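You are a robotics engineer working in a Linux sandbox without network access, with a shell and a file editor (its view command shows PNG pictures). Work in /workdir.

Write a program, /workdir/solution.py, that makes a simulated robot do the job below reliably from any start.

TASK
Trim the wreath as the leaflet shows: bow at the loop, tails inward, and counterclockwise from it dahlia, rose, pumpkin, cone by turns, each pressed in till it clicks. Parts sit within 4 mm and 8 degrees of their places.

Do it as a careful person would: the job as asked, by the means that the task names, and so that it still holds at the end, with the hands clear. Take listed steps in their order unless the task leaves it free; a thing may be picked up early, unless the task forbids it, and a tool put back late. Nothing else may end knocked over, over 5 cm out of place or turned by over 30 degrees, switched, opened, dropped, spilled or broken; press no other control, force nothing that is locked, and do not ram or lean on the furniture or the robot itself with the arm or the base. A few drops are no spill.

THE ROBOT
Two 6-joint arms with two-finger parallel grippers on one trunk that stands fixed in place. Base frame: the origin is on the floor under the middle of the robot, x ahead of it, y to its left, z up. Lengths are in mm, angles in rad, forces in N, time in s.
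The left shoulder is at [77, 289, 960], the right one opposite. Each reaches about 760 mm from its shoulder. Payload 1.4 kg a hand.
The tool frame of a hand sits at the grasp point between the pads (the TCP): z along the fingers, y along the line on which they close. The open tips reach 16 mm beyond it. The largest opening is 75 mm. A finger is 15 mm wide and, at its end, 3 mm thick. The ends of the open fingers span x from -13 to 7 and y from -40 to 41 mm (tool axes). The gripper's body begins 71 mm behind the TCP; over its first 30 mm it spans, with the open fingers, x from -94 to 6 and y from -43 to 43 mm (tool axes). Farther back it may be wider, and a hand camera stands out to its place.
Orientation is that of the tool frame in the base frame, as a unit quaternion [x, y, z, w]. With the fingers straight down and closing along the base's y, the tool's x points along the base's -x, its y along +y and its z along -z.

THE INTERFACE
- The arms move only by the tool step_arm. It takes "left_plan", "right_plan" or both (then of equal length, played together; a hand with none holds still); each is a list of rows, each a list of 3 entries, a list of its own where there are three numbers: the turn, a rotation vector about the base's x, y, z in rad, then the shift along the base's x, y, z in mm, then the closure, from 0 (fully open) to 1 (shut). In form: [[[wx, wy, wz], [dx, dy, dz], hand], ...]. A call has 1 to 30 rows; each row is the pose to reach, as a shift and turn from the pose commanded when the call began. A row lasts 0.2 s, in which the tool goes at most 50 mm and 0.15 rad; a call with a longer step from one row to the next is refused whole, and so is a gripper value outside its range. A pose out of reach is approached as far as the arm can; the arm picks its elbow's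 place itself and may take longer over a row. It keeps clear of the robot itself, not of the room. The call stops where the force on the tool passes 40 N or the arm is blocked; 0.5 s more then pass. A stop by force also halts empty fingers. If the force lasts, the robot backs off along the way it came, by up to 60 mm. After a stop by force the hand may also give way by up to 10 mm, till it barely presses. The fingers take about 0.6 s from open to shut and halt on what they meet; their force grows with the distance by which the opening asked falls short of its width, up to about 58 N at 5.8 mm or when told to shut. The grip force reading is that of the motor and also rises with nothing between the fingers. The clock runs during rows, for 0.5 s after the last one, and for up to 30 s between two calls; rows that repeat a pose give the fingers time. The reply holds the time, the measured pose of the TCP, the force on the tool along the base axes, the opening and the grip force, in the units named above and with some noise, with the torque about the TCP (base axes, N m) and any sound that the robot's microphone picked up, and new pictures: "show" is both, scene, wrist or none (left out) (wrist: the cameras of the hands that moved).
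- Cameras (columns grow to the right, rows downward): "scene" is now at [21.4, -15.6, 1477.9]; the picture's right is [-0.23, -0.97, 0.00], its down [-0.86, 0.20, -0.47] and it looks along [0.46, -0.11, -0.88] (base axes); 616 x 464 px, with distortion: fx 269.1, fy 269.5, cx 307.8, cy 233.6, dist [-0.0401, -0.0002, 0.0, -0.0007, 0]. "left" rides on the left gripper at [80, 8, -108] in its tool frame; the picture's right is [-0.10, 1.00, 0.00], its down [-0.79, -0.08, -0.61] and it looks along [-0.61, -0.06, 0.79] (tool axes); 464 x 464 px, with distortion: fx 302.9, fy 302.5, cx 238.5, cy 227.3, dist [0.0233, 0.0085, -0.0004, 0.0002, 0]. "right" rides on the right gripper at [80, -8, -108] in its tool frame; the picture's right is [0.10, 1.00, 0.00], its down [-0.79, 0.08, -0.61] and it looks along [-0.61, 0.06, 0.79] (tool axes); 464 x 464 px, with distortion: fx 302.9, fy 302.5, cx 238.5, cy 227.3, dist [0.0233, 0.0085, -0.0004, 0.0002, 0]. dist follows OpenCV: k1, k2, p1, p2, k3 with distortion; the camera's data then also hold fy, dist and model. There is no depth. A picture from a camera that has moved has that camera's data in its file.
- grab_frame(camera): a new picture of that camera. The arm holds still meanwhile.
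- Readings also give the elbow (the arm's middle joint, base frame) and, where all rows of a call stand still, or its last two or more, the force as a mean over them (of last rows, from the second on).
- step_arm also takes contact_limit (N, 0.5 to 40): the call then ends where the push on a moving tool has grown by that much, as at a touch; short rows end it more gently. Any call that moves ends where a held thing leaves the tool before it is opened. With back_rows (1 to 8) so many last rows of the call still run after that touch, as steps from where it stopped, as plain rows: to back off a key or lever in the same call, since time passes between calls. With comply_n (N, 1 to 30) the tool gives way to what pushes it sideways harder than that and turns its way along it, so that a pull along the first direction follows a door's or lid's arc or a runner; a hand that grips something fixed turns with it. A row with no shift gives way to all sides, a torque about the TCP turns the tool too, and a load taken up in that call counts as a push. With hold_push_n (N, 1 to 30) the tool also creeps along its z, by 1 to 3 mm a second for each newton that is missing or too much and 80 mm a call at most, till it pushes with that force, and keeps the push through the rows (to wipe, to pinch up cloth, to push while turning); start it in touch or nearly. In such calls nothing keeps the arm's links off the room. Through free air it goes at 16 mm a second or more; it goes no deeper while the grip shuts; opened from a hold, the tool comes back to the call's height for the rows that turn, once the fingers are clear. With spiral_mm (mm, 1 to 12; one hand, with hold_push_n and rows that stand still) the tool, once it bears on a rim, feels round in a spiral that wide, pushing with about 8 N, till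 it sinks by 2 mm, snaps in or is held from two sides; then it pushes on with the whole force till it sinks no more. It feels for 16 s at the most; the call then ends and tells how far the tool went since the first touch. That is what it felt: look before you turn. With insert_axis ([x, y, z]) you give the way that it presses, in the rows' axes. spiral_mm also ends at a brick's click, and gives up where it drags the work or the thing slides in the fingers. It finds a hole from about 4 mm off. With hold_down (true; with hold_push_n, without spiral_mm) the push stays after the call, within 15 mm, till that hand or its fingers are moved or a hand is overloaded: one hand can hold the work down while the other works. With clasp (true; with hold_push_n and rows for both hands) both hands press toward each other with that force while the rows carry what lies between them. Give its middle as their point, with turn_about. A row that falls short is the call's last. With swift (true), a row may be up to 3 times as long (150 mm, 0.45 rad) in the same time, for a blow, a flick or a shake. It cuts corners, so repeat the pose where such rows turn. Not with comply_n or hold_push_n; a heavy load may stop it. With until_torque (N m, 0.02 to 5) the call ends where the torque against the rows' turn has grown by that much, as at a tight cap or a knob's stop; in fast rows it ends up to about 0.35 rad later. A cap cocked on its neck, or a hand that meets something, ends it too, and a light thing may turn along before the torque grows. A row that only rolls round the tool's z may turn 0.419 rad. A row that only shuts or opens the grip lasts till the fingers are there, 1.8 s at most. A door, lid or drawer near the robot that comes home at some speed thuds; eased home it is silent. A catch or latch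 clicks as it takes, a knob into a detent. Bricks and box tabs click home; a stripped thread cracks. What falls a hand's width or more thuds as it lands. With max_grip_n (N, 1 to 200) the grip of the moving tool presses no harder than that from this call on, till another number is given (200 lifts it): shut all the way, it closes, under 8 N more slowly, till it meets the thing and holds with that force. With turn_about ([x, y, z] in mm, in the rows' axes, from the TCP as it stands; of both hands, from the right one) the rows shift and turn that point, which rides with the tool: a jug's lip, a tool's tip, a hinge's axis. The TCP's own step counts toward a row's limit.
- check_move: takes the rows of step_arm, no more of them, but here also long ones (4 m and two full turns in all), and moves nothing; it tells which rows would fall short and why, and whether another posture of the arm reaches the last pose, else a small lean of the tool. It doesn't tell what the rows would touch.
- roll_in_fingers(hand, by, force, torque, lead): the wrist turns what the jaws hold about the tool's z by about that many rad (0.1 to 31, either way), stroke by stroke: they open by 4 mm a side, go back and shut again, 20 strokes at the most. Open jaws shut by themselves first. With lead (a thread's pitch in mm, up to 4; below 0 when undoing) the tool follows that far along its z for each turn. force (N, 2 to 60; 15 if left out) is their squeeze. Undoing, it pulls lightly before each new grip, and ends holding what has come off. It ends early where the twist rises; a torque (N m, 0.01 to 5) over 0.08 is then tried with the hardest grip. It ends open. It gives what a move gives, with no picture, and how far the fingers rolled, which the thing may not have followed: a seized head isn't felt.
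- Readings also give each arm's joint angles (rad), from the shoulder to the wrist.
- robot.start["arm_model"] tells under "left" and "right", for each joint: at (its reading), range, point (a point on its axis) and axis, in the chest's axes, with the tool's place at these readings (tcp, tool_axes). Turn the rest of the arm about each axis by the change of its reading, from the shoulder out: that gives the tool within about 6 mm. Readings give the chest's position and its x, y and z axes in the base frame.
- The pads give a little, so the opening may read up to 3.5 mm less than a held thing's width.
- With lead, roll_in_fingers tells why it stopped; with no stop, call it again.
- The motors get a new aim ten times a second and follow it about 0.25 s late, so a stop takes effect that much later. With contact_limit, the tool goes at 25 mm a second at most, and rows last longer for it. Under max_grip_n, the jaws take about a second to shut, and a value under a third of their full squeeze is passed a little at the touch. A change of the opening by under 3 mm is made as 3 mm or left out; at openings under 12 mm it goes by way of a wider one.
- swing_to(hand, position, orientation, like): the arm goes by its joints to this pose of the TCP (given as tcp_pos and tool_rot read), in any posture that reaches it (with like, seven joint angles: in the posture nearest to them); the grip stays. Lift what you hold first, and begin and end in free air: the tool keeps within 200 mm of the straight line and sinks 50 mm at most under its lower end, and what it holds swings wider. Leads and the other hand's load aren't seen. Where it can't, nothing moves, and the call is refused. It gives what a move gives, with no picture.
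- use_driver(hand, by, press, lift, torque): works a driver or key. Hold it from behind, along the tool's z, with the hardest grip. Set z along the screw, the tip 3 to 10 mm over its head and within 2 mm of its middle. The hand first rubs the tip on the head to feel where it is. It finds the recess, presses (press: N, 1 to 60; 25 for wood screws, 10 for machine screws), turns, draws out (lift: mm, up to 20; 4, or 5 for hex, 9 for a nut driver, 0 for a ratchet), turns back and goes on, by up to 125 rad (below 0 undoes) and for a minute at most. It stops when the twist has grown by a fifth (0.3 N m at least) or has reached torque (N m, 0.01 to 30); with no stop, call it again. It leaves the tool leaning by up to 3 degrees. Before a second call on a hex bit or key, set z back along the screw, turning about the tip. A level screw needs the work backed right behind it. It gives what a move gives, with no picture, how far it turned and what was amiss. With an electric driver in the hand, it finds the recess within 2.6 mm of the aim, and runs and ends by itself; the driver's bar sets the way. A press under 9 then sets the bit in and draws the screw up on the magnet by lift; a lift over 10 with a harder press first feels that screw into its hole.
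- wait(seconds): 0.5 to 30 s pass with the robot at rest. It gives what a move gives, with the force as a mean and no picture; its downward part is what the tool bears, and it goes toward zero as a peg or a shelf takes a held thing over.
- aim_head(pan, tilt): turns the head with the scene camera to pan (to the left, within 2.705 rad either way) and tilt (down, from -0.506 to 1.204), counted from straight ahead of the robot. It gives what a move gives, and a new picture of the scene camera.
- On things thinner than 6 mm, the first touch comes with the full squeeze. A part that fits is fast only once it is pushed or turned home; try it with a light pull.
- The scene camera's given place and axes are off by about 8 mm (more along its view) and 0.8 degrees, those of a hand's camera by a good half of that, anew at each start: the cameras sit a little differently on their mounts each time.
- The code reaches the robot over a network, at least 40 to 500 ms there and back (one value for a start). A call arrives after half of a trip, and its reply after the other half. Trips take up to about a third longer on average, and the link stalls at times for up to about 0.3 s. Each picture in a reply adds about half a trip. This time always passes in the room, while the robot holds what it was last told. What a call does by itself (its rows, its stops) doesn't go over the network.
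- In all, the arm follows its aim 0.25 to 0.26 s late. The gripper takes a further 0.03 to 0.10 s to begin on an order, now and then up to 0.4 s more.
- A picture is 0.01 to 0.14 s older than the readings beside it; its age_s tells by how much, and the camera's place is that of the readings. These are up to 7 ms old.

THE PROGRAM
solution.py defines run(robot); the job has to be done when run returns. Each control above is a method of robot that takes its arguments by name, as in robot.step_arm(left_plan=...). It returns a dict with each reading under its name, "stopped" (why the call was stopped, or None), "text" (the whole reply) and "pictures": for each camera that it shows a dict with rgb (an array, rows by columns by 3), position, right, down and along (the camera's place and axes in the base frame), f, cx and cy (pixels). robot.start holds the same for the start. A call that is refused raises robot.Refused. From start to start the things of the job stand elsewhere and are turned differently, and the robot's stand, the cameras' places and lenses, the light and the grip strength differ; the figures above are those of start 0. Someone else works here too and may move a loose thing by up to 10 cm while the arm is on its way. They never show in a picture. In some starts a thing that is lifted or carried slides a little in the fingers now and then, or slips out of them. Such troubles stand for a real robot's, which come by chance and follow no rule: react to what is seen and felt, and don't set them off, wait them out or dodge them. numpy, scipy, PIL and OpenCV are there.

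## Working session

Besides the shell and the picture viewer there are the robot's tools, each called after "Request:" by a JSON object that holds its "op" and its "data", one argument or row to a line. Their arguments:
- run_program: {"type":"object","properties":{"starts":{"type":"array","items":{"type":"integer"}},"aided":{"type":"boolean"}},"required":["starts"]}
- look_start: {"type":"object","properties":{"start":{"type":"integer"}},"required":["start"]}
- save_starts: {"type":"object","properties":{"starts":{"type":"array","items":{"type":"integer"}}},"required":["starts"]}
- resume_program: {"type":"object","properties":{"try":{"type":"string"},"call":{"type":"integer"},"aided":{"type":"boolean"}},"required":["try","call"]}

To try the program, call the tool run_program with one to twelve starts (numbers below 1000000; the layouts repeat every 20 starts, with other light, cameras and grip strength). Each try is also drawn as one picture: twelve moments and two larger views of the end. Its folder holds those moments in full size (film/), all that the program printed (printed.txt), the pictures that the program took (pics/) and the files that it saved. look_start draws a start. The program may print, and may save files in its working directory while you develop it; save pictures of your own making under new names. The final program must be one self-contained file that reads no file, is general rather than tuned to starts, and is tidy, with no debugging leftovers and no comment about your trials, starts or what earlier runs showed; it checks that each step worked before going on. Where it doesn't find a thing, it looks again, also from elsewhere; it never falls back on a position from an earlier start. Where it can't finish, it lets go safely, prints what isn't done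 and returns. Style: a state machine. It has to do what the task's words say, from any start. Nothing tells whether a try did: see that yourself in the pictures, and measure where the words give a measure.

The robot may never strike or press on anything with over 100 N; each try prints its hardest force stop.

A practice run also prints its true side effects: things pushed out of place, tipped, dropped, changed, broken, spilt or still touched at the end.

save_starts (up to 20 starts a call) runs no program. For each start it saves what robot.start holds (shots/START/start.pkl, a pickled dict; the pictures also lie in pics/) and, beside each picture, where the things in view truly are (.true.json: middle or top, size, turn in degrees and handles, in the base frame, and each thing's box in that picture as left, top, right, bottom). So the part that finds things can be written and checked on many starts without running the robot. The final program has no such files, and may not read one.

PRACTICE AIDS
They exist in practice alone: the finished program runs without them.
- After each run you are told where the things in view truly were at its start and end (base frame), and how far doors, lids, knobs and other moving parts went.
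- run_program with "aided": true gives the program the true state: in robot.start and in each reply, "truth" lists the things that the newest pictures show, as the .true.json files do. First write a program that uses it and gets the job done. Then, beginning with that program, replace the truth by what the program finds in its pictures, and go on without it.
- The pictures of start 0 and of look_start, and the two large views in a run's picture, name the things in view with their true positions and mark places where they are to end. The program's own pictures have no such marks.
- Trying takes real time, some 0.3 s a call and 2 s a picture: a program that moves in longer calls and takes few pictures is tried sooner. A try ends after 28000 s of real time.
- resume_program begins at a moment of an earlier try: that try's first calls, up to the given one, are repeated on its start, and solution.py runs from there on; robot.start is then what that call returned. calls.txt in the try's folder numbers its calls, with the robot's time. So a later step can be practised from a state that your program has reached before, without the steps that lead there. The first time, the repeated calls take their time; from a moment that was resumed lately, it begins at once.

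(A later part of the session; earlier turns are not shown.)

```bash
cd /workdir; cat src/l_plans* src/m_insert*
```

```text
# ---------------------------------------------------------------- choosing grips, seats and passes

ROUNDABOUT = rad(np.arange(0, 360, 10))
PASS_COST = 1.0
PASS_Z = 905.0
FINGER_END = np.array([5.0, 0.0, 16.0])


@dataclass
class Grips:
    """Ways to grip a kind of part: the tool's poses in the part's frame and the widths that the fingers read.

    Grips of a family differ only by a turn about the stem of a round part. Only the firm ones can press it in.
    """
    tools: Pose
    widths: np.ndarray
    families: np.ndarray
    firm: np.ndarray
    costs: np.ndarray

    def held(self, kind, index):
        return Part(kind, self.tools[index].inverse())


@functools.cache
def grips_of(kind):
    if kind.round:
        holds = [(kind.waist * UP, ROUNDABOUT, kind.width, max(5.0, 38.0 - kind.waist), True, 0.0),
                 (13.5 * UP, ROUNDABOUT, 15.0, 11.0, False, 0.3)]
    else:
        holds = [(kind.waist * UP, rad([90, 270]), kind.width, 9.0, True, 0.0),
                 (13.5 * UP, ROUNDABOUT[::3], 15.0, 11.0, False, 0.3),
                 ([-41.0, 0.0, 23.7], rad([0, 180]), 53.0, 9.0, True, 0.3),
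                 ([0.0, 35.0, 32.0], rad([90, 270]), 37.0, 8.0, False, 0.3),
                 ([0.0, -35.0, 32.0], rad([90, 270]), 37.0, 8.0, False, 0.3)]
    columns = []
    for number, (point, yaws, width, depth, firm, cost) in enumerate(holds):
        yaw, lean = grid_of(yaws, np.arange(-180, 180, 5))
        rot = leaning(yaw, rad(lean))
        tools = Pose(point - depth * rot[..., 2], rot)
        centres, radii = hand_spheres(width + 8)
        clear = (kind.distance(tools.place(centres)) - radii).min(1) > 0
        family = 1000 * number + lean + (0 if kind.round else 10000 * yaw)
        columns.append([np.broadcast_to(column, clear.shape + np.shape(column)[1:])[clear]
                        for column in (tools.pos, rot, width, family, firm, cost)])
    pos, rot, widths, families, firm, costs = map(np.concatenate, zip(*columns))
    return Grips(Pose(pos, rot), widths, np.unique(families, return_inverse=True)[1], firm, costs)


def way_up(tools):
    """The steepest direction in which open fingers slide off what lies between them."""
    closing = tools.rot[..., 1]
    return unit(UP - closing[..., 2:] * closing)


def lifted(tools, opening, load=None):
    """These poses, raised till the hand is in the free air."""
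    centres, radii = hand_spheres(opening, load)
    rise = np.maximum(CLUTTER_Z + 14 - (tools.place(centres)[..., 2] - radii).min(-1), 0)
    direction = way_up(tools) if load is None else UP
    return tools.shifted(direction * (rise / direction[..., 2])[..., None])


def backed(tools, distance):
    return tools.shifted(-distance * tools.rot[..., 2])


def tightness(gap):
    return np.exp(-np.maximum(gap, -30) / 3.0)


@dataclass
class Grasp:
    """A planned pose of a hand, how far it opens there and how it then holds the part."""
    hand: str
    tool: Pose
    opening: float
    width: float
    held: Part
    cost: float


class Planner:
    """Rates poses of the hands among the things on the table; a lower cost is better."""

    def __init__(self, pilot):
        self.pilot, self.body, self.room = pilot, pilot.body, pilot.room
        self.filled = set()
        self.loose = []

    def placed(self):
        return [seated(self.room.ring, hole) for hole in sorted(self.filled)]

    def free_holes(self, kind):
        return [hole for hole, due in enumerate(HOLE_KINDS) if due is kind and hole not in self.filled]

    def hole_of(self, part):
        """The hole in which a loose part stands as it should, or None."""
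        for hole in self.free_holes(part.kind):
            seat = seated(self.room.ring, hole)
            askew = angle_between(part.axis, UP) if part.kind.round else part.pose.gap(seat.pose)[1]
            if norm((part.middle - seat.middle) * [1, 1, 0.5]) < 4.5 and askew < rad(10 if part.kind.round else 6):
                return hole
        return None

    def sockets(self):
        free = np.delete(self.room.ring.holes(), sorted(self.filled), 0)
        return np.vstack([free] + [rack.holes() for rack in self.room.racks])

    def pose_costs(self, hand, tools, openings, rise=100.0):
        """For a hand that comes down to these poses and rises from them."""
        costs, openings = np.full(len(tools.pos), np.inf), np.broadcast_to(openings, len(tools.pos))
        good = np.flatnonzero((tools.rot[:, 2, 2] < -0.4) & (np.abs(tools.rot[:, 2, 1]) < 0.55))
        good = good[joint_room(self.body.models[hand].joints(tools[good])) > 0]
        for some in np.array_split(good, 1 + len(good) // (8 * BATCH)):
            kept, values = self._reached_costs(hand, tools[some], openings[some], rise)
            costs[some[kept]] = values
        return costs

    def _reached_costs(self, hand, tools, openings, rise):
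        """The indices of the poses that are clear of all fixed things, and their costs."""
        model, good, costs = self.body.models[hand], np.arange(len(openings)), np.zeros(len(openings))
        for height in (rise, 0.0):
            q = model.joints(tools[good].shifted(height * way_up(tools[good])))
            centres, radii = arm_spheres(model, q, openings[good])
            fixed = np.minimum(room_distance(self.room, centres), np.inf if height else table_distance(self.room, centres))
            fixed = np.minimum((fixed - radii).min(1), own_arm_gap(hand, q, centres, radii))
            costs[good] = np.maximum(costs[good], tightness(fixed) + stretch(q))
            good, centres = (values[(fixed > -1) & (joint_room(q) > 0)] for values in (good, centres))
        swept = centres[:, None] + way_up(tools[good])[:, None, None] * np.array([0.0, 12.0, 26.0])[:, None, None]
        placed, loose = ((parts_distance(parts, swept) - radii).min((1, 2)) for parts in (self.placed(), self.loose))
        return good, costs[good] + tightness(placed) + tightness(0.6 * loose + 2)

    def seat_costs(self, hand, hole, tools, widths):
        """For setting a part into a hole; a lean of about 30 degrees shows the peg and presses well."""
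        ring = self.room.ring
        nearness = norm(ring.holes()[:, :2] - arm_base(OTHER[hand])[:2]) - norm(ring.holes()[:, :2] - arm_base(hand)[:2])
        better_left = 0.002 * (nearness[self.free_holes(HOLE_KINDS[hole])].max() - nearness[hole])
        lean = np.arctan2(-tools.rot[:, 2, 0], -tools.rot[:, 2, 2])
        cramped = np.minimum(tightness(self.finger_room(tools, widths) - 1), 0.5)
        awkward = (lean - rad(28)) ** 2 + 1.5 * soft(-lean - rad(12), rad(20))
        return self.pose_costs(hand, tools.shifted(5 * UP), widths + 8, 92.0) + min(better_left, 0.5) + awkward + cramped

    @staticmethod
    def finger_room(tools, widths):
        """How far the fingertips stay above the ring."""
        lowest = -6 * np.abs(tools.rot[..., 2, 0]) - (widths / 2 + 2.5) * np.abs(tools.rot[..., 2, 1]) + 16 * tools.rot[..., 2, 2]
        return tools.pos[..., 2] + lowest - BOARD_Z

    def grip_costs(self, hand, kind):
        """For each grip, the cost of setting a part that this hand holds so into the best of its holes."""
        grips = grips_of(kind)
        best = np.full(grips.families.max() + 1, np.inf)
        for hole in self.free_holes(kind):
            tools = seated(self.room.ring, hole).pose @ grips.tools[grips.firm]
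            np.minimum.at(best, grips.families[grips.firm], self.seat_costs(hand, hole, tools, grips.widths[grips.firm]))
        return best[grips.families] + grips.costs

    def best_seat(self, hand, held):
        """The cost, the hole and the part's axes there for what a hand holds."""
        options = []
        for hole in self.free_holes(held.kind):
            seat = seated(self.room.ring, hole).pose
            yaws = rad(np.arange(0, 360, 4) if held.kind.round else np.linspace(-3, 3, 5))
            rots = seat.rot @ axis_turn(2, yaws)
            tools = Pose(seat.pos, rots) @ held.pose.inverse()
            costs = self.seat_costs(hand, hole, tools, self.body.width(hand)) + (0 if held.kind.round else 200 * yaws ** 2)
            options.append((costs.min(), hole, rots[costs.argmin()]))
        return min(options, key=lambda option: option[0])

    def best_press(self, crown, opening):
        """The hand and its pose for pressing with the fingertips on the top of a part."""
        swing, lean = grid_of(rad(np.arange(-180, 180, 15)), rad(np.arange(0, 61, 5)))
        tools = Pose(crown - apply(leaning(swing, lean), FINGER_END), leaning(swing, lean))
        costs = {hand: self.pose_costs(hand, tools, opening, 60.0) + (lean / rad(45)) ** 2 for hand in HANDS}
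        hand = min(HANDS, key=lambda hand: costs[hand].min())
        return hand, tools[costs[hand].argmin()]

    def best_grasp(self, hand, part, shunned=()):
        """How a hand best takes a part from the table; a lying one may be met askew."""
        kind, grips = part.kind, grips_of(part.kind)
        upright = kind.round and angle_between(part.axis, UP) < rad(20)
        if kind.round and not upright:
            part = Part(kind, Pose(part.pose.pos, frame(part.axis, np.cross(UP, part.axis))))
        passed = PASS_COST + min(self.grip_costs(OTHER[hand], kind).min(), PASS_COST + 0.5)
        onward = np.minimum(self.grip_costs(hand, kind), passed + grips.costs)
        skews, rolls, shorts = (([0], [0], [0.0]) if upright else (range(-90, 91, 15), [0], [0.0, 3.5, 8.0]) if kind.round
                                else (range(-15, 16, 15), range(-45, 46, 15), [0.0]))
        downward = (part.pose @ grips.tools).rot[:, 2, 2] < -0.1
        index, skew, roll, margin, short = grid_of(np.flatnonzero(downward & (grips.firm | (not upright))),
                                                   rad(skews), rad(rolls), [11.0, 20.0], shorts)
        least = onward[index] + (skew ** 2 + roll ** 2) / rad(35) ** 2 + short / 12 + (short / 8) ** 4
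        least[~grips.firm[index] & (short > 5)] = np.inf
        best = Grasp(hand, part.pose, FULL_OPENING, kind.width, part, np.inf)
        for some in np.array_split(np.argsort(least), 1 + len(least) // (30 * BATCH)):
            if least[some[0]] >= best.cost:
                break
            tools, widths = part.pose @ grips.tools[index[some]], grips.widths[index[some]]
            rot = axis_turn(2, skew[some]) @ tools.rot @ axis_turn(0, roll[some])
            tools = backed(Pose(backed(tools, -6.0).pos, rot), (6.0 + short - 14 * np.abs(np.sin(roll)))[some, None])
            openings = np.minimum(widths + margin[some], FULL_OPENING)
            costs = least[some] + self.pose_costs(hand, tools, openings)
            good = np.flatnonzero(costs < best.cost)
            centres, radii = hand_spheres(openings[good])
            costs[good] += tightness((part.distance(tools[good].place(centres)) - radii).min(1))
            for tool in shunned:
                costs[good] += np.exp(-(tools.gap(tool)[1] / 0.3) ** 2)[good] * (tools.gap(tool)[0] < 20)[good]
            i = costs.argmin()
            if costs[i] < best.cost:
                best = Grasp(hand, tools[i], openings[i], widths[i], part.on(tools[i].inverse()), costs[i])
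        return best

    def best_pass(self, giver, held):
        """The best pass of a part to the other hand, for that hand to set it in or to pass it back; or None."""
        taker, grips, width = OTHER[giver], grips_of(held.kind), self.body.width(giver)
        options = list(itertools.islice(self.passes(giver, held, width, self.grip_costs(taker, held.kind)), 1))
        back, facing = self.grip_costs(giver, held.kind), grips.tools.rot[:, :, 2]
        alike = facing @ (-UP if held.kind.round else facing[back.argmin()])
        for option in itertools.islice(self.passes(giver, held, width, grips.costs + np.maximum(alike + 0.3, 0)), 6):
            if any(other[1].cost < PASS_COST + back.min() + 0.9 for other in options):
                break
            grasp = option[1]
            second = next(self.passes(taker, grasp.held, grasp.width, back), None)
            grasp.cost += PASS_COST + (second[1].cost if second else 3.0)
            options.append(option)
        return min(options, key=lambda option: option[1].cost, default=None)

    def passes(self, giver, held, width, costs):
        """Passes above the ring into different grips of these costs, the best first: the giver's pose and the grasp."""
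        taker, grips = OTHER[giver], grips_of(held.kind)
        index = np.flatnonzero(costs < 4)[::2 if held.kind.round else 1]
        tools, gaps = held.pose @ grips.tools, np.full(len(costs), np.inf)
        for mine, my_back, theirs, their_back in ((0, 0, 14, 0), (12, 0, 0, 0), (0, 0, 14, 12), (12, 12, 0, 0),
                                                  (0, 0, 14, 30), (12, 30, 0, 0)):
            centres, radii = hand_spheres(grips.widths[index] + theirs)
            centres = (backed(tools[index], their_back).place(centres) + my_back * UP).astype(np.float32)
            gaps[index] = np.minimum(gaps[index], sphere_gaps(centres, radii, *map(np.float32, hand_spheres(width + mine))))
            index = index[gaps[index] > 3.5]
        costs = costs + tightness(gaps - 3)
        middle = lift(self.room.ring.where[:2], PASS_Z)
        swing, lean, roll, nearer = grid_of(rad(np.arange(-50, 51, 25)), rad(np.arange(10, 111, 20)),
                                            rad(np.arange(-120, 121, 24)), [0.0, 60.0])
        givers = Pose(middle - np.outer(nearer, [1.0, 0.0, -0.4]), leaning(outward(giver, middle) + swing, lean, roll))
        givers = givers[joint_room(self.body.models[giver].joints(backed(givers, 55))) > 0.05]
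        q = self.body.models[giver].joints(givers)
        good = (joint_room(q) > 0.05) & (self.pilot.air(giver, q, mind_other=False) > 5)
        which, index = grid_of(np.flatnonzero(good), index[np.argsort(costs[index])[:120]])
        takers = givers[which] @ tools[index]
        taken, before = (self.body.models[taker].joints(backed(takers, distance)) for distance in (0, 55))
        costs = costs[index] + stretch(q[which]) + np.maximum(stretch(taken), stretch(before))
        costs[np.minimum(joint_room(taken), joint_room(before)) < 0] = np.inf
        for attempt in range(600 if len(costs) else 0):
            i = costs.argmin()
            if np.isfinite(costs[i]) and all(self._arms_clear(giver, q[which[i]], each[i]) for each in (taken, before)):
                width = grips.widths[index[i]]
                yield givers[which[i]], Grasp(taker, takers[i], width + 14, width, grips.held(held.kind, index[i]), costs[i])
                costs[tools.gap(tools[index[i]])[1][index] < 0.4] = np.inf
            costs[i] = np.inf

    def _arms_clear(self, giver, q, taken):
        """Whether the taker is in the free air and each arm's links are clear of the other arm."""
        taker = OTHER[giver]
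        return (self.pilot.air(taker, taken, mind_other=False) > 5
                and sphere_gaps(*link_spheres(giver, q), *self.pilot.spheres(taker, taken)) > 8
                and sphere_gaps(*link_spheres(taker, taken), *self.pilot.spheres(giver, q)) > 8)
# ---------------------------------------------------------------- putting a peg into its hole

MOST_LAG = 240.0


class Touch:
    """Brings a point of a tool down on a place and pushes there.

    The joints are soft: a push is made by aiming them beyond their place, and has to be taken back the same way.
    """

    def __init__(self, body, hand, point, rot, place):
        self.body, self.hand, self.point, self.rot, self.place = body, hand, point, rot, place
        self.aim = None

    def offset(self):
        return self.body.tool(self.hand).place(self.point) - self.place

    def joints(self, xy, height):
        return self.body.models[self.hand].joints(Pose(self.place + lift(xy, height) - self.rot @ self.point, self.rot))

    def go(self, *path, pace=0.25):
        """Takes back any push and moves on through these joint angles."""
        path = path if self.aim is None else (self.body.q(self.hand), *path)
        start, self.aim = self.aim, None
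        if self.body.follow(self.hand, path, pace=pace, rest=1, start=start):
            raise Setback(f"the {self.hand} hand was stopped at the ring")

    def push(self, force, sink):
        """Aims so much lower and pushes down lightly."""
        q, (*xy, height) = self.body.q(self.hand), self.offset()
        lower = q + self.joints(xy, height - sink) - self.joints(xy, height)
        aim = lower + force * joint_strain(self.hand, q, self.point, 0.0)
        stopped = self.body.follow(self.hand, [lower, aim], pace=0.12 + force / 100, rest=1, start=self.aim)
        self.aim = None if stopped else aim

    def stroke(self, force, slants):
        """A hard push with the least of these slants that the arm can give.

        It eases off within the same call, as a call that ends far from its aim counts as a blocked arm.
        """
        q = self.body.q(self.hand)
        start = q if self.aim is None else self.aim
        forces, slants = grid_of(force * np.linspace(1, 0.5, 11), slants)
        aims = q + np.array([f * joint_strain(self.hand, q, self.point, slant) for f, slant in zip(forces, slants)])
        lags, swings = forward(self.hand, q)[0].gap(forward(self.hand, aims)[0])
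        centres, radii = arm_spheres(self.body.models[self.hand], aims, self.body.width(self.hand))
        clear = np.minimum((plate_distance(centres) - radii).min(1), own_arm_gap(self.hand, aims, centres, radii)) > -5
        best = np.r_[((lags < MOST_LAG) & (swings < 1.2) & (joint_room(aims) > -0.05) & clear)[:-1], True].argmax()
        shares = np.r_[np.arange(1, 13) / 12, 1, 1, np.arange(9, -1, -1) / 10]
        stopped = self.body.step(self.hand, start, start + np.outer(shares, aims[best] - start))
        note("PRESS", forces[best], "slant", slants[best], "lag", lags[best], self.offset(), self.body.force(self.hand))  #dev
        self.aim = None if stopped else start

    def press(self, forces, slants, height):
        """Pushes harder and harder, then goes to a height; tells whether something clicked."""
        clicks, start = self.body.clicks, self.offset()
        for force in forces:
            self.stroke(force, slants)
            if self.body.clicks > clicks or self.aim is None or norm((self.offset() - start)[:2]) > 8:
                break
        self.go(self.joints(start[:2], height), pace=0.5)
        return self.body.clicks > clicks


class Insertion(Touch):
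    """Feels for a hole with the peg of a held part, keeping a map of where the hole may still be."""
    STEP = 0.25
    CAPTURE = 1.1

    def __init__(self, body, hand, held, rot, hole):
        super().__init__(body, hand, held.pose.pos, rot, hole)
        self.touches = []
        self.places = square_grid(8.0, self.STEP)
        self.chances = sum(np.exp(-(norm(self.places) / width) ** 2 / 2) / width ** 3 for width in (1.3, 3.0))

    @property
    def surface(self):
        return np.median(self.touches) if self.touches else 0.0

    def depth(self):
        return self.surface - self.offset()[2]

    def hover(self, xy):
        height = self.surface + (2.5 if self.touches else 3.5)
        rise = [self.joints(self.offset()[:2], self.surface + 8)] if self.depth() > -6 else []
        self.go(*rise, self.joints(xy, self.surface + 8), self.joints(xy, height))
        for attempt in range(3):
            if norm(self.offset()[:2] - xy) > 0.7 or self.offset()[2] > height + 2:
                self.go(self.joints(xy, height))

    def peck(self):
        """Sets the peg down where the hole most likely is; tells whether it went in."""
        likely = blur(self.chances, 0.9 / self.STEP)
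        onward = unit((self.place - arm_base(self.hand))[:2])
        self.hover(self.places[np.unravel_index(likely.argmax(), likely.shape)] - 0.5 * onward)
        before = self.offset()
        self.push(3.0, sink=4.0 - self.depth())
        for force in (4.5, 6.0):
            if self.depth() < 6 and (self.depth() > 2.5 or self.body.force(self.hand)[2] < 2.3):
                note("  partly", self.offset(), self.body.force(self.hand))  #dev
                self.push(force, sink=2.0)
        after = self.offset()
        note("PECK", before, after, "surface", self.surface, self.body.force(self.hand))  #dev
        if self.depth() > 5:
            return True
        self.touches.append(after[2])
        slide = after[:2] - before[:2]
        along = np.clip((self.places - before[:2]) @ slide / (slide @ slide + 1e-6), 0, 1)
        passed = norm(self.places - before[:2] - along[..., None] * slide)
        self.chances *= 1 - 0.85 * np.exp(-(passed / self.CAPTURE) ** 2 / 1.4)
        return False

    def lower(self, room):
        """Sinks the peg as far as the fingers have room."""
        self.go(self.joints(self.offset()[:2], max(-room, 0) - PEG_LENGTH - 1))

    def withdraw(self):
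        self.go(*(self.joints(self.offset()[:2], height) for height in (10.0, 25.0)))
```

```bash
cd /workdir; cat src/z_job*
```

```text
# ---------------------------------------------------------------- the job, as a state machine

LEAST_LIKENESS = 200.0
MOST_ROUNDS = 18
MOST_SETBACKS = 60


class Job:
    """Each state is a method that returns the next state, or None at the end."""

    def __init__(self, robot):
        self.body = Body(robot)
        self.pilot = Pilot(self.body)
        self.room = self.calibration = self.planner = self.scene = self.places = None
        self.whites = {}
        self.part = self.hand = self.hole = self.handover = self.in_hand = None
        self.rounds = dict.fromkeys(KINDS, 0)
        self.duds, self.tried, self.missed, self.silent = [], [], [], []
        self.handlings = self.misses = self.setbacks = 0

    def run(self, state):
        while state is not None:
            checkpoint(self, state)  #dev
            try:
                state = state()
            except (Setback, ValueError, IndexError) as setback:
                print(f"Setback: {setback}.")
                note("SETBACK", setback, "" if isinstance(setback, Setback) else traceback.format_exc())  #dev
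                self.setbacks += 1
                state = self.recover if self.setbacks < MOST_SETBACKS + 4 else None
        self.report()

    def survey(self):
        """Finds the ring and what stands round it."""
        for hand in HANDS:
            self.park(hand)
        for pan, tilt in ((0.0, 1.0), (0.0, 0.85), (0.25, 1.1), (-0.25, 1.1)):
            self.scene = View("scene", self.body.call("aim_head", pan=pan, tilt=tilt)["pictures"]["scene"])
            self.room = self.pilot.room = find_room(self.scene)
            if self.room is not None:
                return self.calibrate
        return None

    def calibrate(self):
        """Learns from the holes how the arms and cameras truly stand."""
        room = self.room
        self.calibration = Calibration(self.body.models, room.boards)
        pixels = self.scene.project(self.calibration.holes())
        for hand in HANDS:
            views, counts = [], []
            for q in calibration_tour(self.pilot, hand):
                if self.pilot.travel(hand, q):
                    views.append(self.body.look(hand))
                    counts.append(len(self.calibration.add(views[-1])))
            note("holes", counts)  #dev
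            if np.count_nonzero(counts) < max(3, 0.6 * len(counts)):
                raise Setback("the ring's holes aren't where they seemed to be")
            self.calibration.add_fingertips(views)
            self.whites[hand] = table_colour([self.body.repose(view) for view in views], room.ring)
            self.park(hand)
        self.calibration.digest()
        self.scene.pose = trued_pose(self.scene, pixels, self.calibration.holes())
        self.whites["scene"] = table_colour([self.scene], room.ring)
        again = find_room(self.scene) or room
        room.block, room.leaflet, room.wall, room.front = again.block, again.leaflet, again.wall, again.front
        self.planner, self.places = Planner(self.pilot), [board.where for board in room.boards]
        return self.choose

    def choose(self):
        """Looks over the table and settles on the next part."""
        self.overlook()
        if not self.due():
            return None
        self.planner.loose = self.likely_parts(self.scene)
        return self.examine if self.settle_on(self.planner.loose) else self.search

    def search(self):
        """Looks for a missing part from close by, all over the table."""
        self.room.front = GRID_X[0]
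        for hand in HANDS:
            for q in search_tour(self.pilot, hand):
                if self.pilot.travel(hand, q) and self.settle_on(self.likely_parts(self.body.look(hand))):
                    self.park(OTHER[self.hand])
                    return self.examine
            self.park(hand)
        self.rounds[self.due()[0]] += MOST_ROUNDS // 3
        return self.choose

    def examine(self):
        """Finds how the part and its near neighbours lie, from close looks."""
        planner, sights = self.planner, []
        for count, q in enumerate(close_views(planner, self.hand, self.part.middle)):
            self.travel(self.hand, q)
            sights.append(self.sight(self.hand))
            if count:
                fit, score = self.seek_on_table(self.part, sights)
                directions = np.array([sight.camera.pos for sight in sights]) - fit.part.middle
                if score < 0 or fit.stem > 15 and angle_between(directions[:, None], directions).max() > rad(40):
                    break
        note("EXAMINE", self.part.kind.name, self.hand, fit.part.middle, "tilt", np.degrees(angle_between(fit.part.axis, UP)), "score", score, "head", fit.head, "stem", fit.stem, "true", truth_near(self.part.kind, fit.part.middle))  #dev
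        if score < LEAST_LIKENESS or (fit.stem < 6 and fit.head < 0.4):
            self.duds.append(self.part)
            raise Setback(f"no {self.part.kind.name} is where one seemed to be")
        self.part = fit.part
        self.hole = planner.hole_of(self.part)
        if self.hole is not None:
            return self.press_home
        for i, other in enumerate(planner.loose):
            if norm(other.middle - self.part.middle) < (85 if other.kind.round and self.part.kind.round else 120):
                fit, score = self.seek_on_table(other, sights)
                planner.loose[i] = fit.part if score > LEAST_LIKENESS else other
        return self.pick

    def pick(self):
        body, hand, part = self.body, self.hand, self.part
        grasp = self.planner.best_grasp(hand, part, self.missed)
        if grasp.cost > 1.5:
            grasp = min(grasp, self.planner.best_grasp(OTHER[hand], part, self.missed), key=lambda each: each.cost)
        hand = self.hand = grasp.hand
        note("GRASP", hand, "cost", grasp.cost, grasp.tool.pos, "z", grasp.tool.rot[:, 2] * 10, "open", grasp.opening, "axis in hand", grasp.held.axis * 10)  #dev
        if not np.isfinite(grasp.cost):
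            raise Setback(f"the {part.kind.name} is out of reach")
        self.missed.append(grasp.tool)
        self.park(OTHER[hand])
        body.grip(hand, grasp.opening)
        self.travel(hand, body.models[hand].joints(lifted(grasp.tool, grasp.opening)))
        sight = self.sight(hand)
        shown = likeness(part, sight)[0]
        note("  last look", shown)  #dev
        if shown < 0 and sum(same_place(part, other) for other in self.tried) < 2:
            raise Setback(f"the {part.kind.name} is no longer there")
        if body.straight(hand, grasp.tool, pace=0.4) or body.settle(hand, grasp.tool, 1.2, tries=2) > 5:
            raise Setback(f"the way to the {part.kind.name} is blocked")
        self.close_on(hand, grasp, part.on(body.tool(hand).inverse()))
        start = body.tool(hand)
        if body.straight(hand, start.shifted(28 * UP), pace=0.4) or body.tool(hand).pos[2] < start.pos[2] + 12:
            body.straight(hand, start, pace=0.4)
            self.release(hand)
            raise Setback(f"the {part.kind.name} is stuck")
        self.rise(hand)
        self.missed.pop()
        return self.inspect

    def inspect(self):
        """Measures with both hands' cameras how the part sits in the fingers."""
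        body, hand, other = self.body, self.hand, OTHER[self.hand]
        middle = lift(self.room.ring.where[:2], PASS_Z)
        self.park(other)
        tool, held = Pose(middle, leaning(outward(hand, middle), rad(35))), self.pilot.loads[hand]
        self.travel(hand, body.models[hand].joints(lifted(tool, body.width(hand), held)))
        sights = [self.sight(hand, hand)]
        for attempt in range(3):
            q = side_view(self.pilot, hand, sights)
            if q is not None and self.pilot.travel(other, q):
                sights.append(self.sight(other, hand))
            fit, score = seek_part(held.kind, sights, held.middle, 12.0, expected=held)
            note("INSPECT", hand, "w", body.width(hand), "middle", fit.part.middle, "axis", fit.part.axis * 10, "tip moved", fit.part.pose.pos - held.pose.pos, "score", score, "head", fit.head, "stem", fit.stem, "doubt", np.degrees(fit.tilt_doubt), fit.place_doubt)  #dev
            held = self.pilot.loads[hand] = fit.part
            if fit.tilt_doubt < rad(2.2) and fit.stem > 20:
                break
        self.check_load(hand)
        self.in_hand = seen_in_hand(held, sights[0])
        firm = body.width(hand) > 0.7 * held.kind.width
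        cost = self.planner.best_seat(hand, held)[0] + 1.5 * self.misses if firm else np.inf
        note("  seat cost", cost)  #dev
        if cost > 1.5 and self.handlings < 5:
            self.handover = self.planner.best_pass(hand, held)
            if self.handover is not None and self.handover[1].cost + PASS_COST < cost:
                return self.hand_over
        return self.insert if cost < 6 else self.lay_down

    def hand_over(self):
        """Passes the part to the other hand, which takes it in a better grip."""
        body, giver, (tool, grasp) = self.body, self.hand, self.handover
        taker = grasp.hand
        note("PASS", giver, "cost", grasp.cost, "width", grasp.width, "axis in taker", grasp.held.axis * 10, "giver z", tool.rot[:, 2] * 10, "taker z", grasp.tool.rot[:, 2] * 10)  #dev
        self.handlings += 1
        self.park(taker)
        self.travel(giver, body.models[giver].joints(tool))
        body.grip(taker, grasp.opening)
        self.travel(taker, body.models[taker].joints(backed(body.tool(giver) @ tool.inverse() @ grasp.tool, 55)))
        giving = body.tool(giver)
        goal = giving @ tool.inverse() @ grasp.tool
        body.settle(taker, backed(goal, 55), 1.5, tries=1)
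        try:
            stopped = body.straight(taker, goal, pace=0.3) or body.settle(taker, goal, 1.2, tries=3) > 4
            note("  giver pushed", body.tool(giver).gap(giving)[0])  #dev
            if stopped or body.tool(giver).gap(giving)[0] > 5:
                raise Setback("the hands met")
            self.check_load(giver)
            self.close_on(taker, grasp, self.pilot.loads[giver].on(body.tool(taker).inverse() @ body.tool(giver)))
            body.grip(giver, body.width(giver) + 12)
            self.pilot.loads[giver], self.hand, self.misses = None, taker, 0
        finally:
            empty = OTHER[self.hand]
            body.straight(empty, backed(body.tool(empty), 55), pace=0.4)
        self.check_load(taker)
        return self.inspect

    def insert(self):
        """Sets the peg into a hole and presses it home, if the fingers leave room for that."""
        body, hand, ring = self.body, self.hand, self.room.ring
        self.park(OTHER[hand])
        held = self.pilot.loads[hand]
        cost, hole, rot = self.planner.best_seat(hand, held)
        rot = rot @ held.pose.rot.T
        note("SEAT", hole, "cost", cost, "z", rot[:, 2] * 10)  #dev
        self.travel(hand, hole_view(self.planner, hand, Pose(ring.holes()[hole] - rot @ held.pose.pos, rot), ring.holes()[hole]))
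        sight = self.sight(hand, hand)
        before = ring.holes()[hole]  #dev
        self.calibration.relocate(ring, ring.where, 2.5)
        seen = self.calibration.add(sight.view, needed=4.0)
        self.calibration.digest()
        slid = norm(seen_in_hand(held, sight) - self.in_hand).max()
        note("  holes", seen, hole in seen, "moved", ring.holes()[hole] - before, "slid", slid)  #dev
        if not any(seen < len(HOLE_KINDS)):
            raise Setback("the ring's holes aren't where they were")
        if slid > 2.0 + self.handlings / 2:
            raise Setback(f"the {held.kind.name} has slid in the fingers")
        tool = Pose(ring.holes()[hole] - rot @ held.pose.pos, rot)
        self.travel(hand, body.models[hand].joints(lifted(tool, body.width(hand), held)))
        if body.straight(hand, tool.shifted(12 * UP), pace=0.5):
            raise Setback("the way to the hole is blocked")
        insertion = Insertion(body, hand, held, rot, ring.holes()[hole])
        if not any(insertion.peck() for attempt in range(10)):
            insertion.withdraw()
            self.misses += 1
            raise Setback(f"the {held.kind.name} didn't find its hole")
        room = self.planner.finger_room(tool.shifted(-PEG_LENGTH * UP), body.width(hand))
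        insertion.lower(room)
        clicked = room > 1.5 and norm(held.middle) < 25 and insertion.press([22.0, 28.0], [0.15, 0.27], -PEG_LENGTH)
        note("DONE" if clicked else "SET", hole, "pecks", len(insertion.touches) + 1, "room", room, "tip", insertion.offset())  #dev
        self.release(hand)
        self.part = seated(ring, hole)
        if clicked:
            self.planner.filled.add(hole)
        return self.choose if clicked else self.examine

    def press_home(self):
        """Presses with the fingertips on a part that stands in its hole."""
        body, kind = self.body, self.part.kind
        crown, opening = self.part.pose.place(kind.corners[:, 2].max() * UP), 14.0 * kind.round
        hand, tool = self.planner.best_press(crown, opening)
        note("TAMP", hand, crown, "z", tool.rot[:, 2] * 10)  #dev
        self.park(OTHER[hand])
        body.grip(hand, opening)
        self.travel(hand, body.models[hand].joints(lifted(tool.shifted(15 * UP), opening)))
        touch = Touch(body, hand, FINGER_END, tool.rot, crown)
        for height in (12.0, 7.0, 7.0):
            touch.go(touch.joints([0.0, 0.0], height))
        touch.push(1.5, sink=8.0)
        clicked = touch.press([22.0, 29.0], [0.0, 0.07, 0.14], 12.0)
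        note("DONE" if clicked else "SILENT", self.hole)  #dev
        self.rise(hand)
        self.silent = [hole for hole in self.silent if hole != self.hole] if clicked else self.silent + [self.hole]
        if clicked or self.silent.count(self.hole) > 2:
            self.planner.filled.add(self.hole)
            return self.choose
        self.hand = hand
        body.grip(hand, FULL_OPENING)
        return self.examine

    def lay_down(self):
        """Lets go of the part on the table inside the ring."""
        body, hand = self.body, self.hand
        held = self.pilot.loads[hand]
        places = lift(self.room.ring.where[:2] + square_grid(32.0, 32.0).reshape(-1, 2), TABLE_Z)
        crowding = tightness(parts_distance(self.planner.loose, places + 20 * UP) - 35) + norm(places - places[4]) / 50
        swing, lean = grid_of(rad(np.arange(-180, 180, 20)), rad(np.arange(-30, 51, 10)))
        rot = leaning(swing, lean)
        lowest = (held.pose.place(held.kind.corners) @ rot[:, 2].T).min(0)
        tools = Pose(places[crowding.argmin()] - apply(rot, held.middle) * [1, 1, 0] + np.outer(2 - lowest, UP), rot)
        tool = tools[(self.planner.pose_costs(hand, tools, body.width(hand) + 10) - rot[:, 2] @ held.axis).argmin()]
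        self.park(OTHER[hand])
        self.travel(hand, body.models[hand].joints(lifted(tool, body.width(hand), held)))
        body.straight(hand, tool, pace=0.4)
        self.release(hand)
        return self.choose

    def recover(self):
        """Brings the hands into the free air and goes on with what they still hold."""
        self.body.call("wait", seconds=0.5)
        for hand in HANDS:
            if self.body.width(hand) < 3:
                self.pilot.loads[hand] = None
            self.rise(hand)
        if self.planner is None:
            return self.survey if self.setbacks < 4 else None
        if self.pilot.loads[self.hand or "left"] is None:
            return self.choose
        self.handlings += 1
        if self.handlings > 6 or self.setbacks >= MOST_SETBACKS:
            return self.lay_down
        self.overlook()
        return self.inspect

    def report(self):
        filled = self.planner.filled if self.planner else set()
        for hole, kind in enumerate(HOLE_KINDS):
            if hole not in filled or hole in self.silent:
                print(f"Not done: the {kind.name} at hole {hole}", "didn't click." if hole in filled else "isn't in.")
        print(f"{len(filled - set(self.silent))} of {len(HOLE_KINDS)} parts have clicked home.")

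    # Steps that the states share.

    def due(self):
        """The kinds that are still to be done, in the leaflet's order."""
        return [kind for kind in KINDS
                if self.planner.free_holes(kind) and self.rounds[kind] < MOST_ROUNDS and self.setbacks < MOST_SETBACKS]

    def overlook(self):
        """Takes a new picture of the table, clear of the arms, and follows any board that has been moved."""
        for hand in HANDS:
            self.park(hand)
        view = View("scene", self.body.call("grab_frame", camera="scene")["pictures"]["scene"])
        view.pose = self.scene.pose
        for board, place in zip(self.room.boards, self.places):
            where = traced(board, place, self.scene, view)
            if norm((where - board.where) * [1, 1, 130]) > 7:
                note("BOARD MOVED", where - board.where)  #dev
                self.calibration.relocate(board, where, 4.0)
        self.scene, self.places = view, [board.where for board in self.room.boards]

    def likely_parts(self, view):
        """The loose parts that a picture shows, as many of each kind as are missing."""
        planner = self.planner
        spots = spot_parts(view, self.whites[view.camera], self.room, planner.sockets(), planner.placed())
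        for spot in spots:
            spot.score -= 0.3 * sum(same_place(spot.part, dud) for dud in self.duds)
        spots = sorted((spot for spot in spots if spot.score > 0.3), key=lambda spot: -spot.score)
        note("spots", [(s.part.middle[:2].round().tolist(), round(float(s.score), 2)) for s in spots if s.part.kind is self.due()[0]][:6])  #dev
        return [part for kind in KINDS for part in
                [spot.part for spot in spots if spot.part.kind is kind][:len(planner.free_holes(kind))]]

    def settle_on(self, parts):
        """Chooses the part of the due kind that has given least trouble; tells whether there is one."""
        candidates = [part for part in parts if [part.kind] == self.due()[:1]]
        if candidates:
            self.part = min(candidates, key=lambda part: sum(same_place(part, other) for other in self.tried))
            self.planner.loose = [part for part in self.planner.loose if not same_place(part, self.part)]
            self.tried.append(self.part)
            self.hand = min(HANDS, key=lambda hand: norm(self.part.middle - arm_base(hand)))
            self.rounds[self.part.kind] += 1
            self.handlings = self.misses = 0
        return bool(candidates)

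    def sight(self, hand, holder=None):
        """A look with a hand's camera at the table, or at what a hand holds."""
        view = self.body.look(hand)
        hands = [(self.body.tool(each), self.body.width(each)) for each in (HANDS if holder else [hand])]
        if holder is None:
            return Sight(view, self.whites[hand], hands)
        return Sight(view, self.whites[hand], hands, self.body.tool(holder), 0.3 if holder == hand else 1.2)

    def seek_on_table(self, part, sights):
        seat = seated(self.room.ring, 0)
        expected = seat if part.kind is BOW and norm(part.middle - seat.middle) < 45 else None
        return seek_part(part.kind, sights, lift(part.middle[:2], 774.0), [24.0, 24.0, 21.0], self.planner.sockets(), expected)

    def check_load(self, hand):
        if self.pilot.loads[hand] is not None and self.body.width(hand) < 3:
            raise Setback(f"the {self.pilot.loads[hand].kind.name} has slipped out of the fingers")

    def travel(self, hand, q):
        arrived = self.pilot.travel(hand, q)
        self.check_load(hand)
        if not arrived:
            raise Setback(f"the {hand} hand didn't get through")

    def park(self, hand):
        if not self.pilot.rest(hand):
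            raise Setback(f"the {hand} hand didn't get to its rest")
        if self.pilot.loads[hand] is None:
            self.body.grip(hand, FULL_OPENING)

    def rise(self, hand):
        tool = self.body.tool(hand)
        goal = lifted(tool, self.body.width(hand), self.pilot.loads[hand])
        if tool.gap(goal)[0] > 4:
            self.body.straight(hand, goal, pace=0.4)
        self.check_load(hand)

    def close_on(self, hand, grasp, held):
        width = self.body.grip(hand, 0.0)
        if not 0.35 * grasp.width < width < grasp.width + 18:
            self.body.grip(hand, grasp.opening)
            raise Setback(f"the fingers missed the {held.kind.name}")
        self.pilot.loads[hand] = Part(held.kind, held.pose.shifted([0.0, grasp.held.middle[1] - held.middle[1], 0.0]))

    def release(self, hand):
        self.body.grip(hand, self.body.width(hand) + 9)
        self.pilot.loads[hand] = None
        self.rise(hand)
        self.body.grip(hand, FULL_OPENING)


def run(robot):
    job = Job(robot)
    job.run(job.survey)
```

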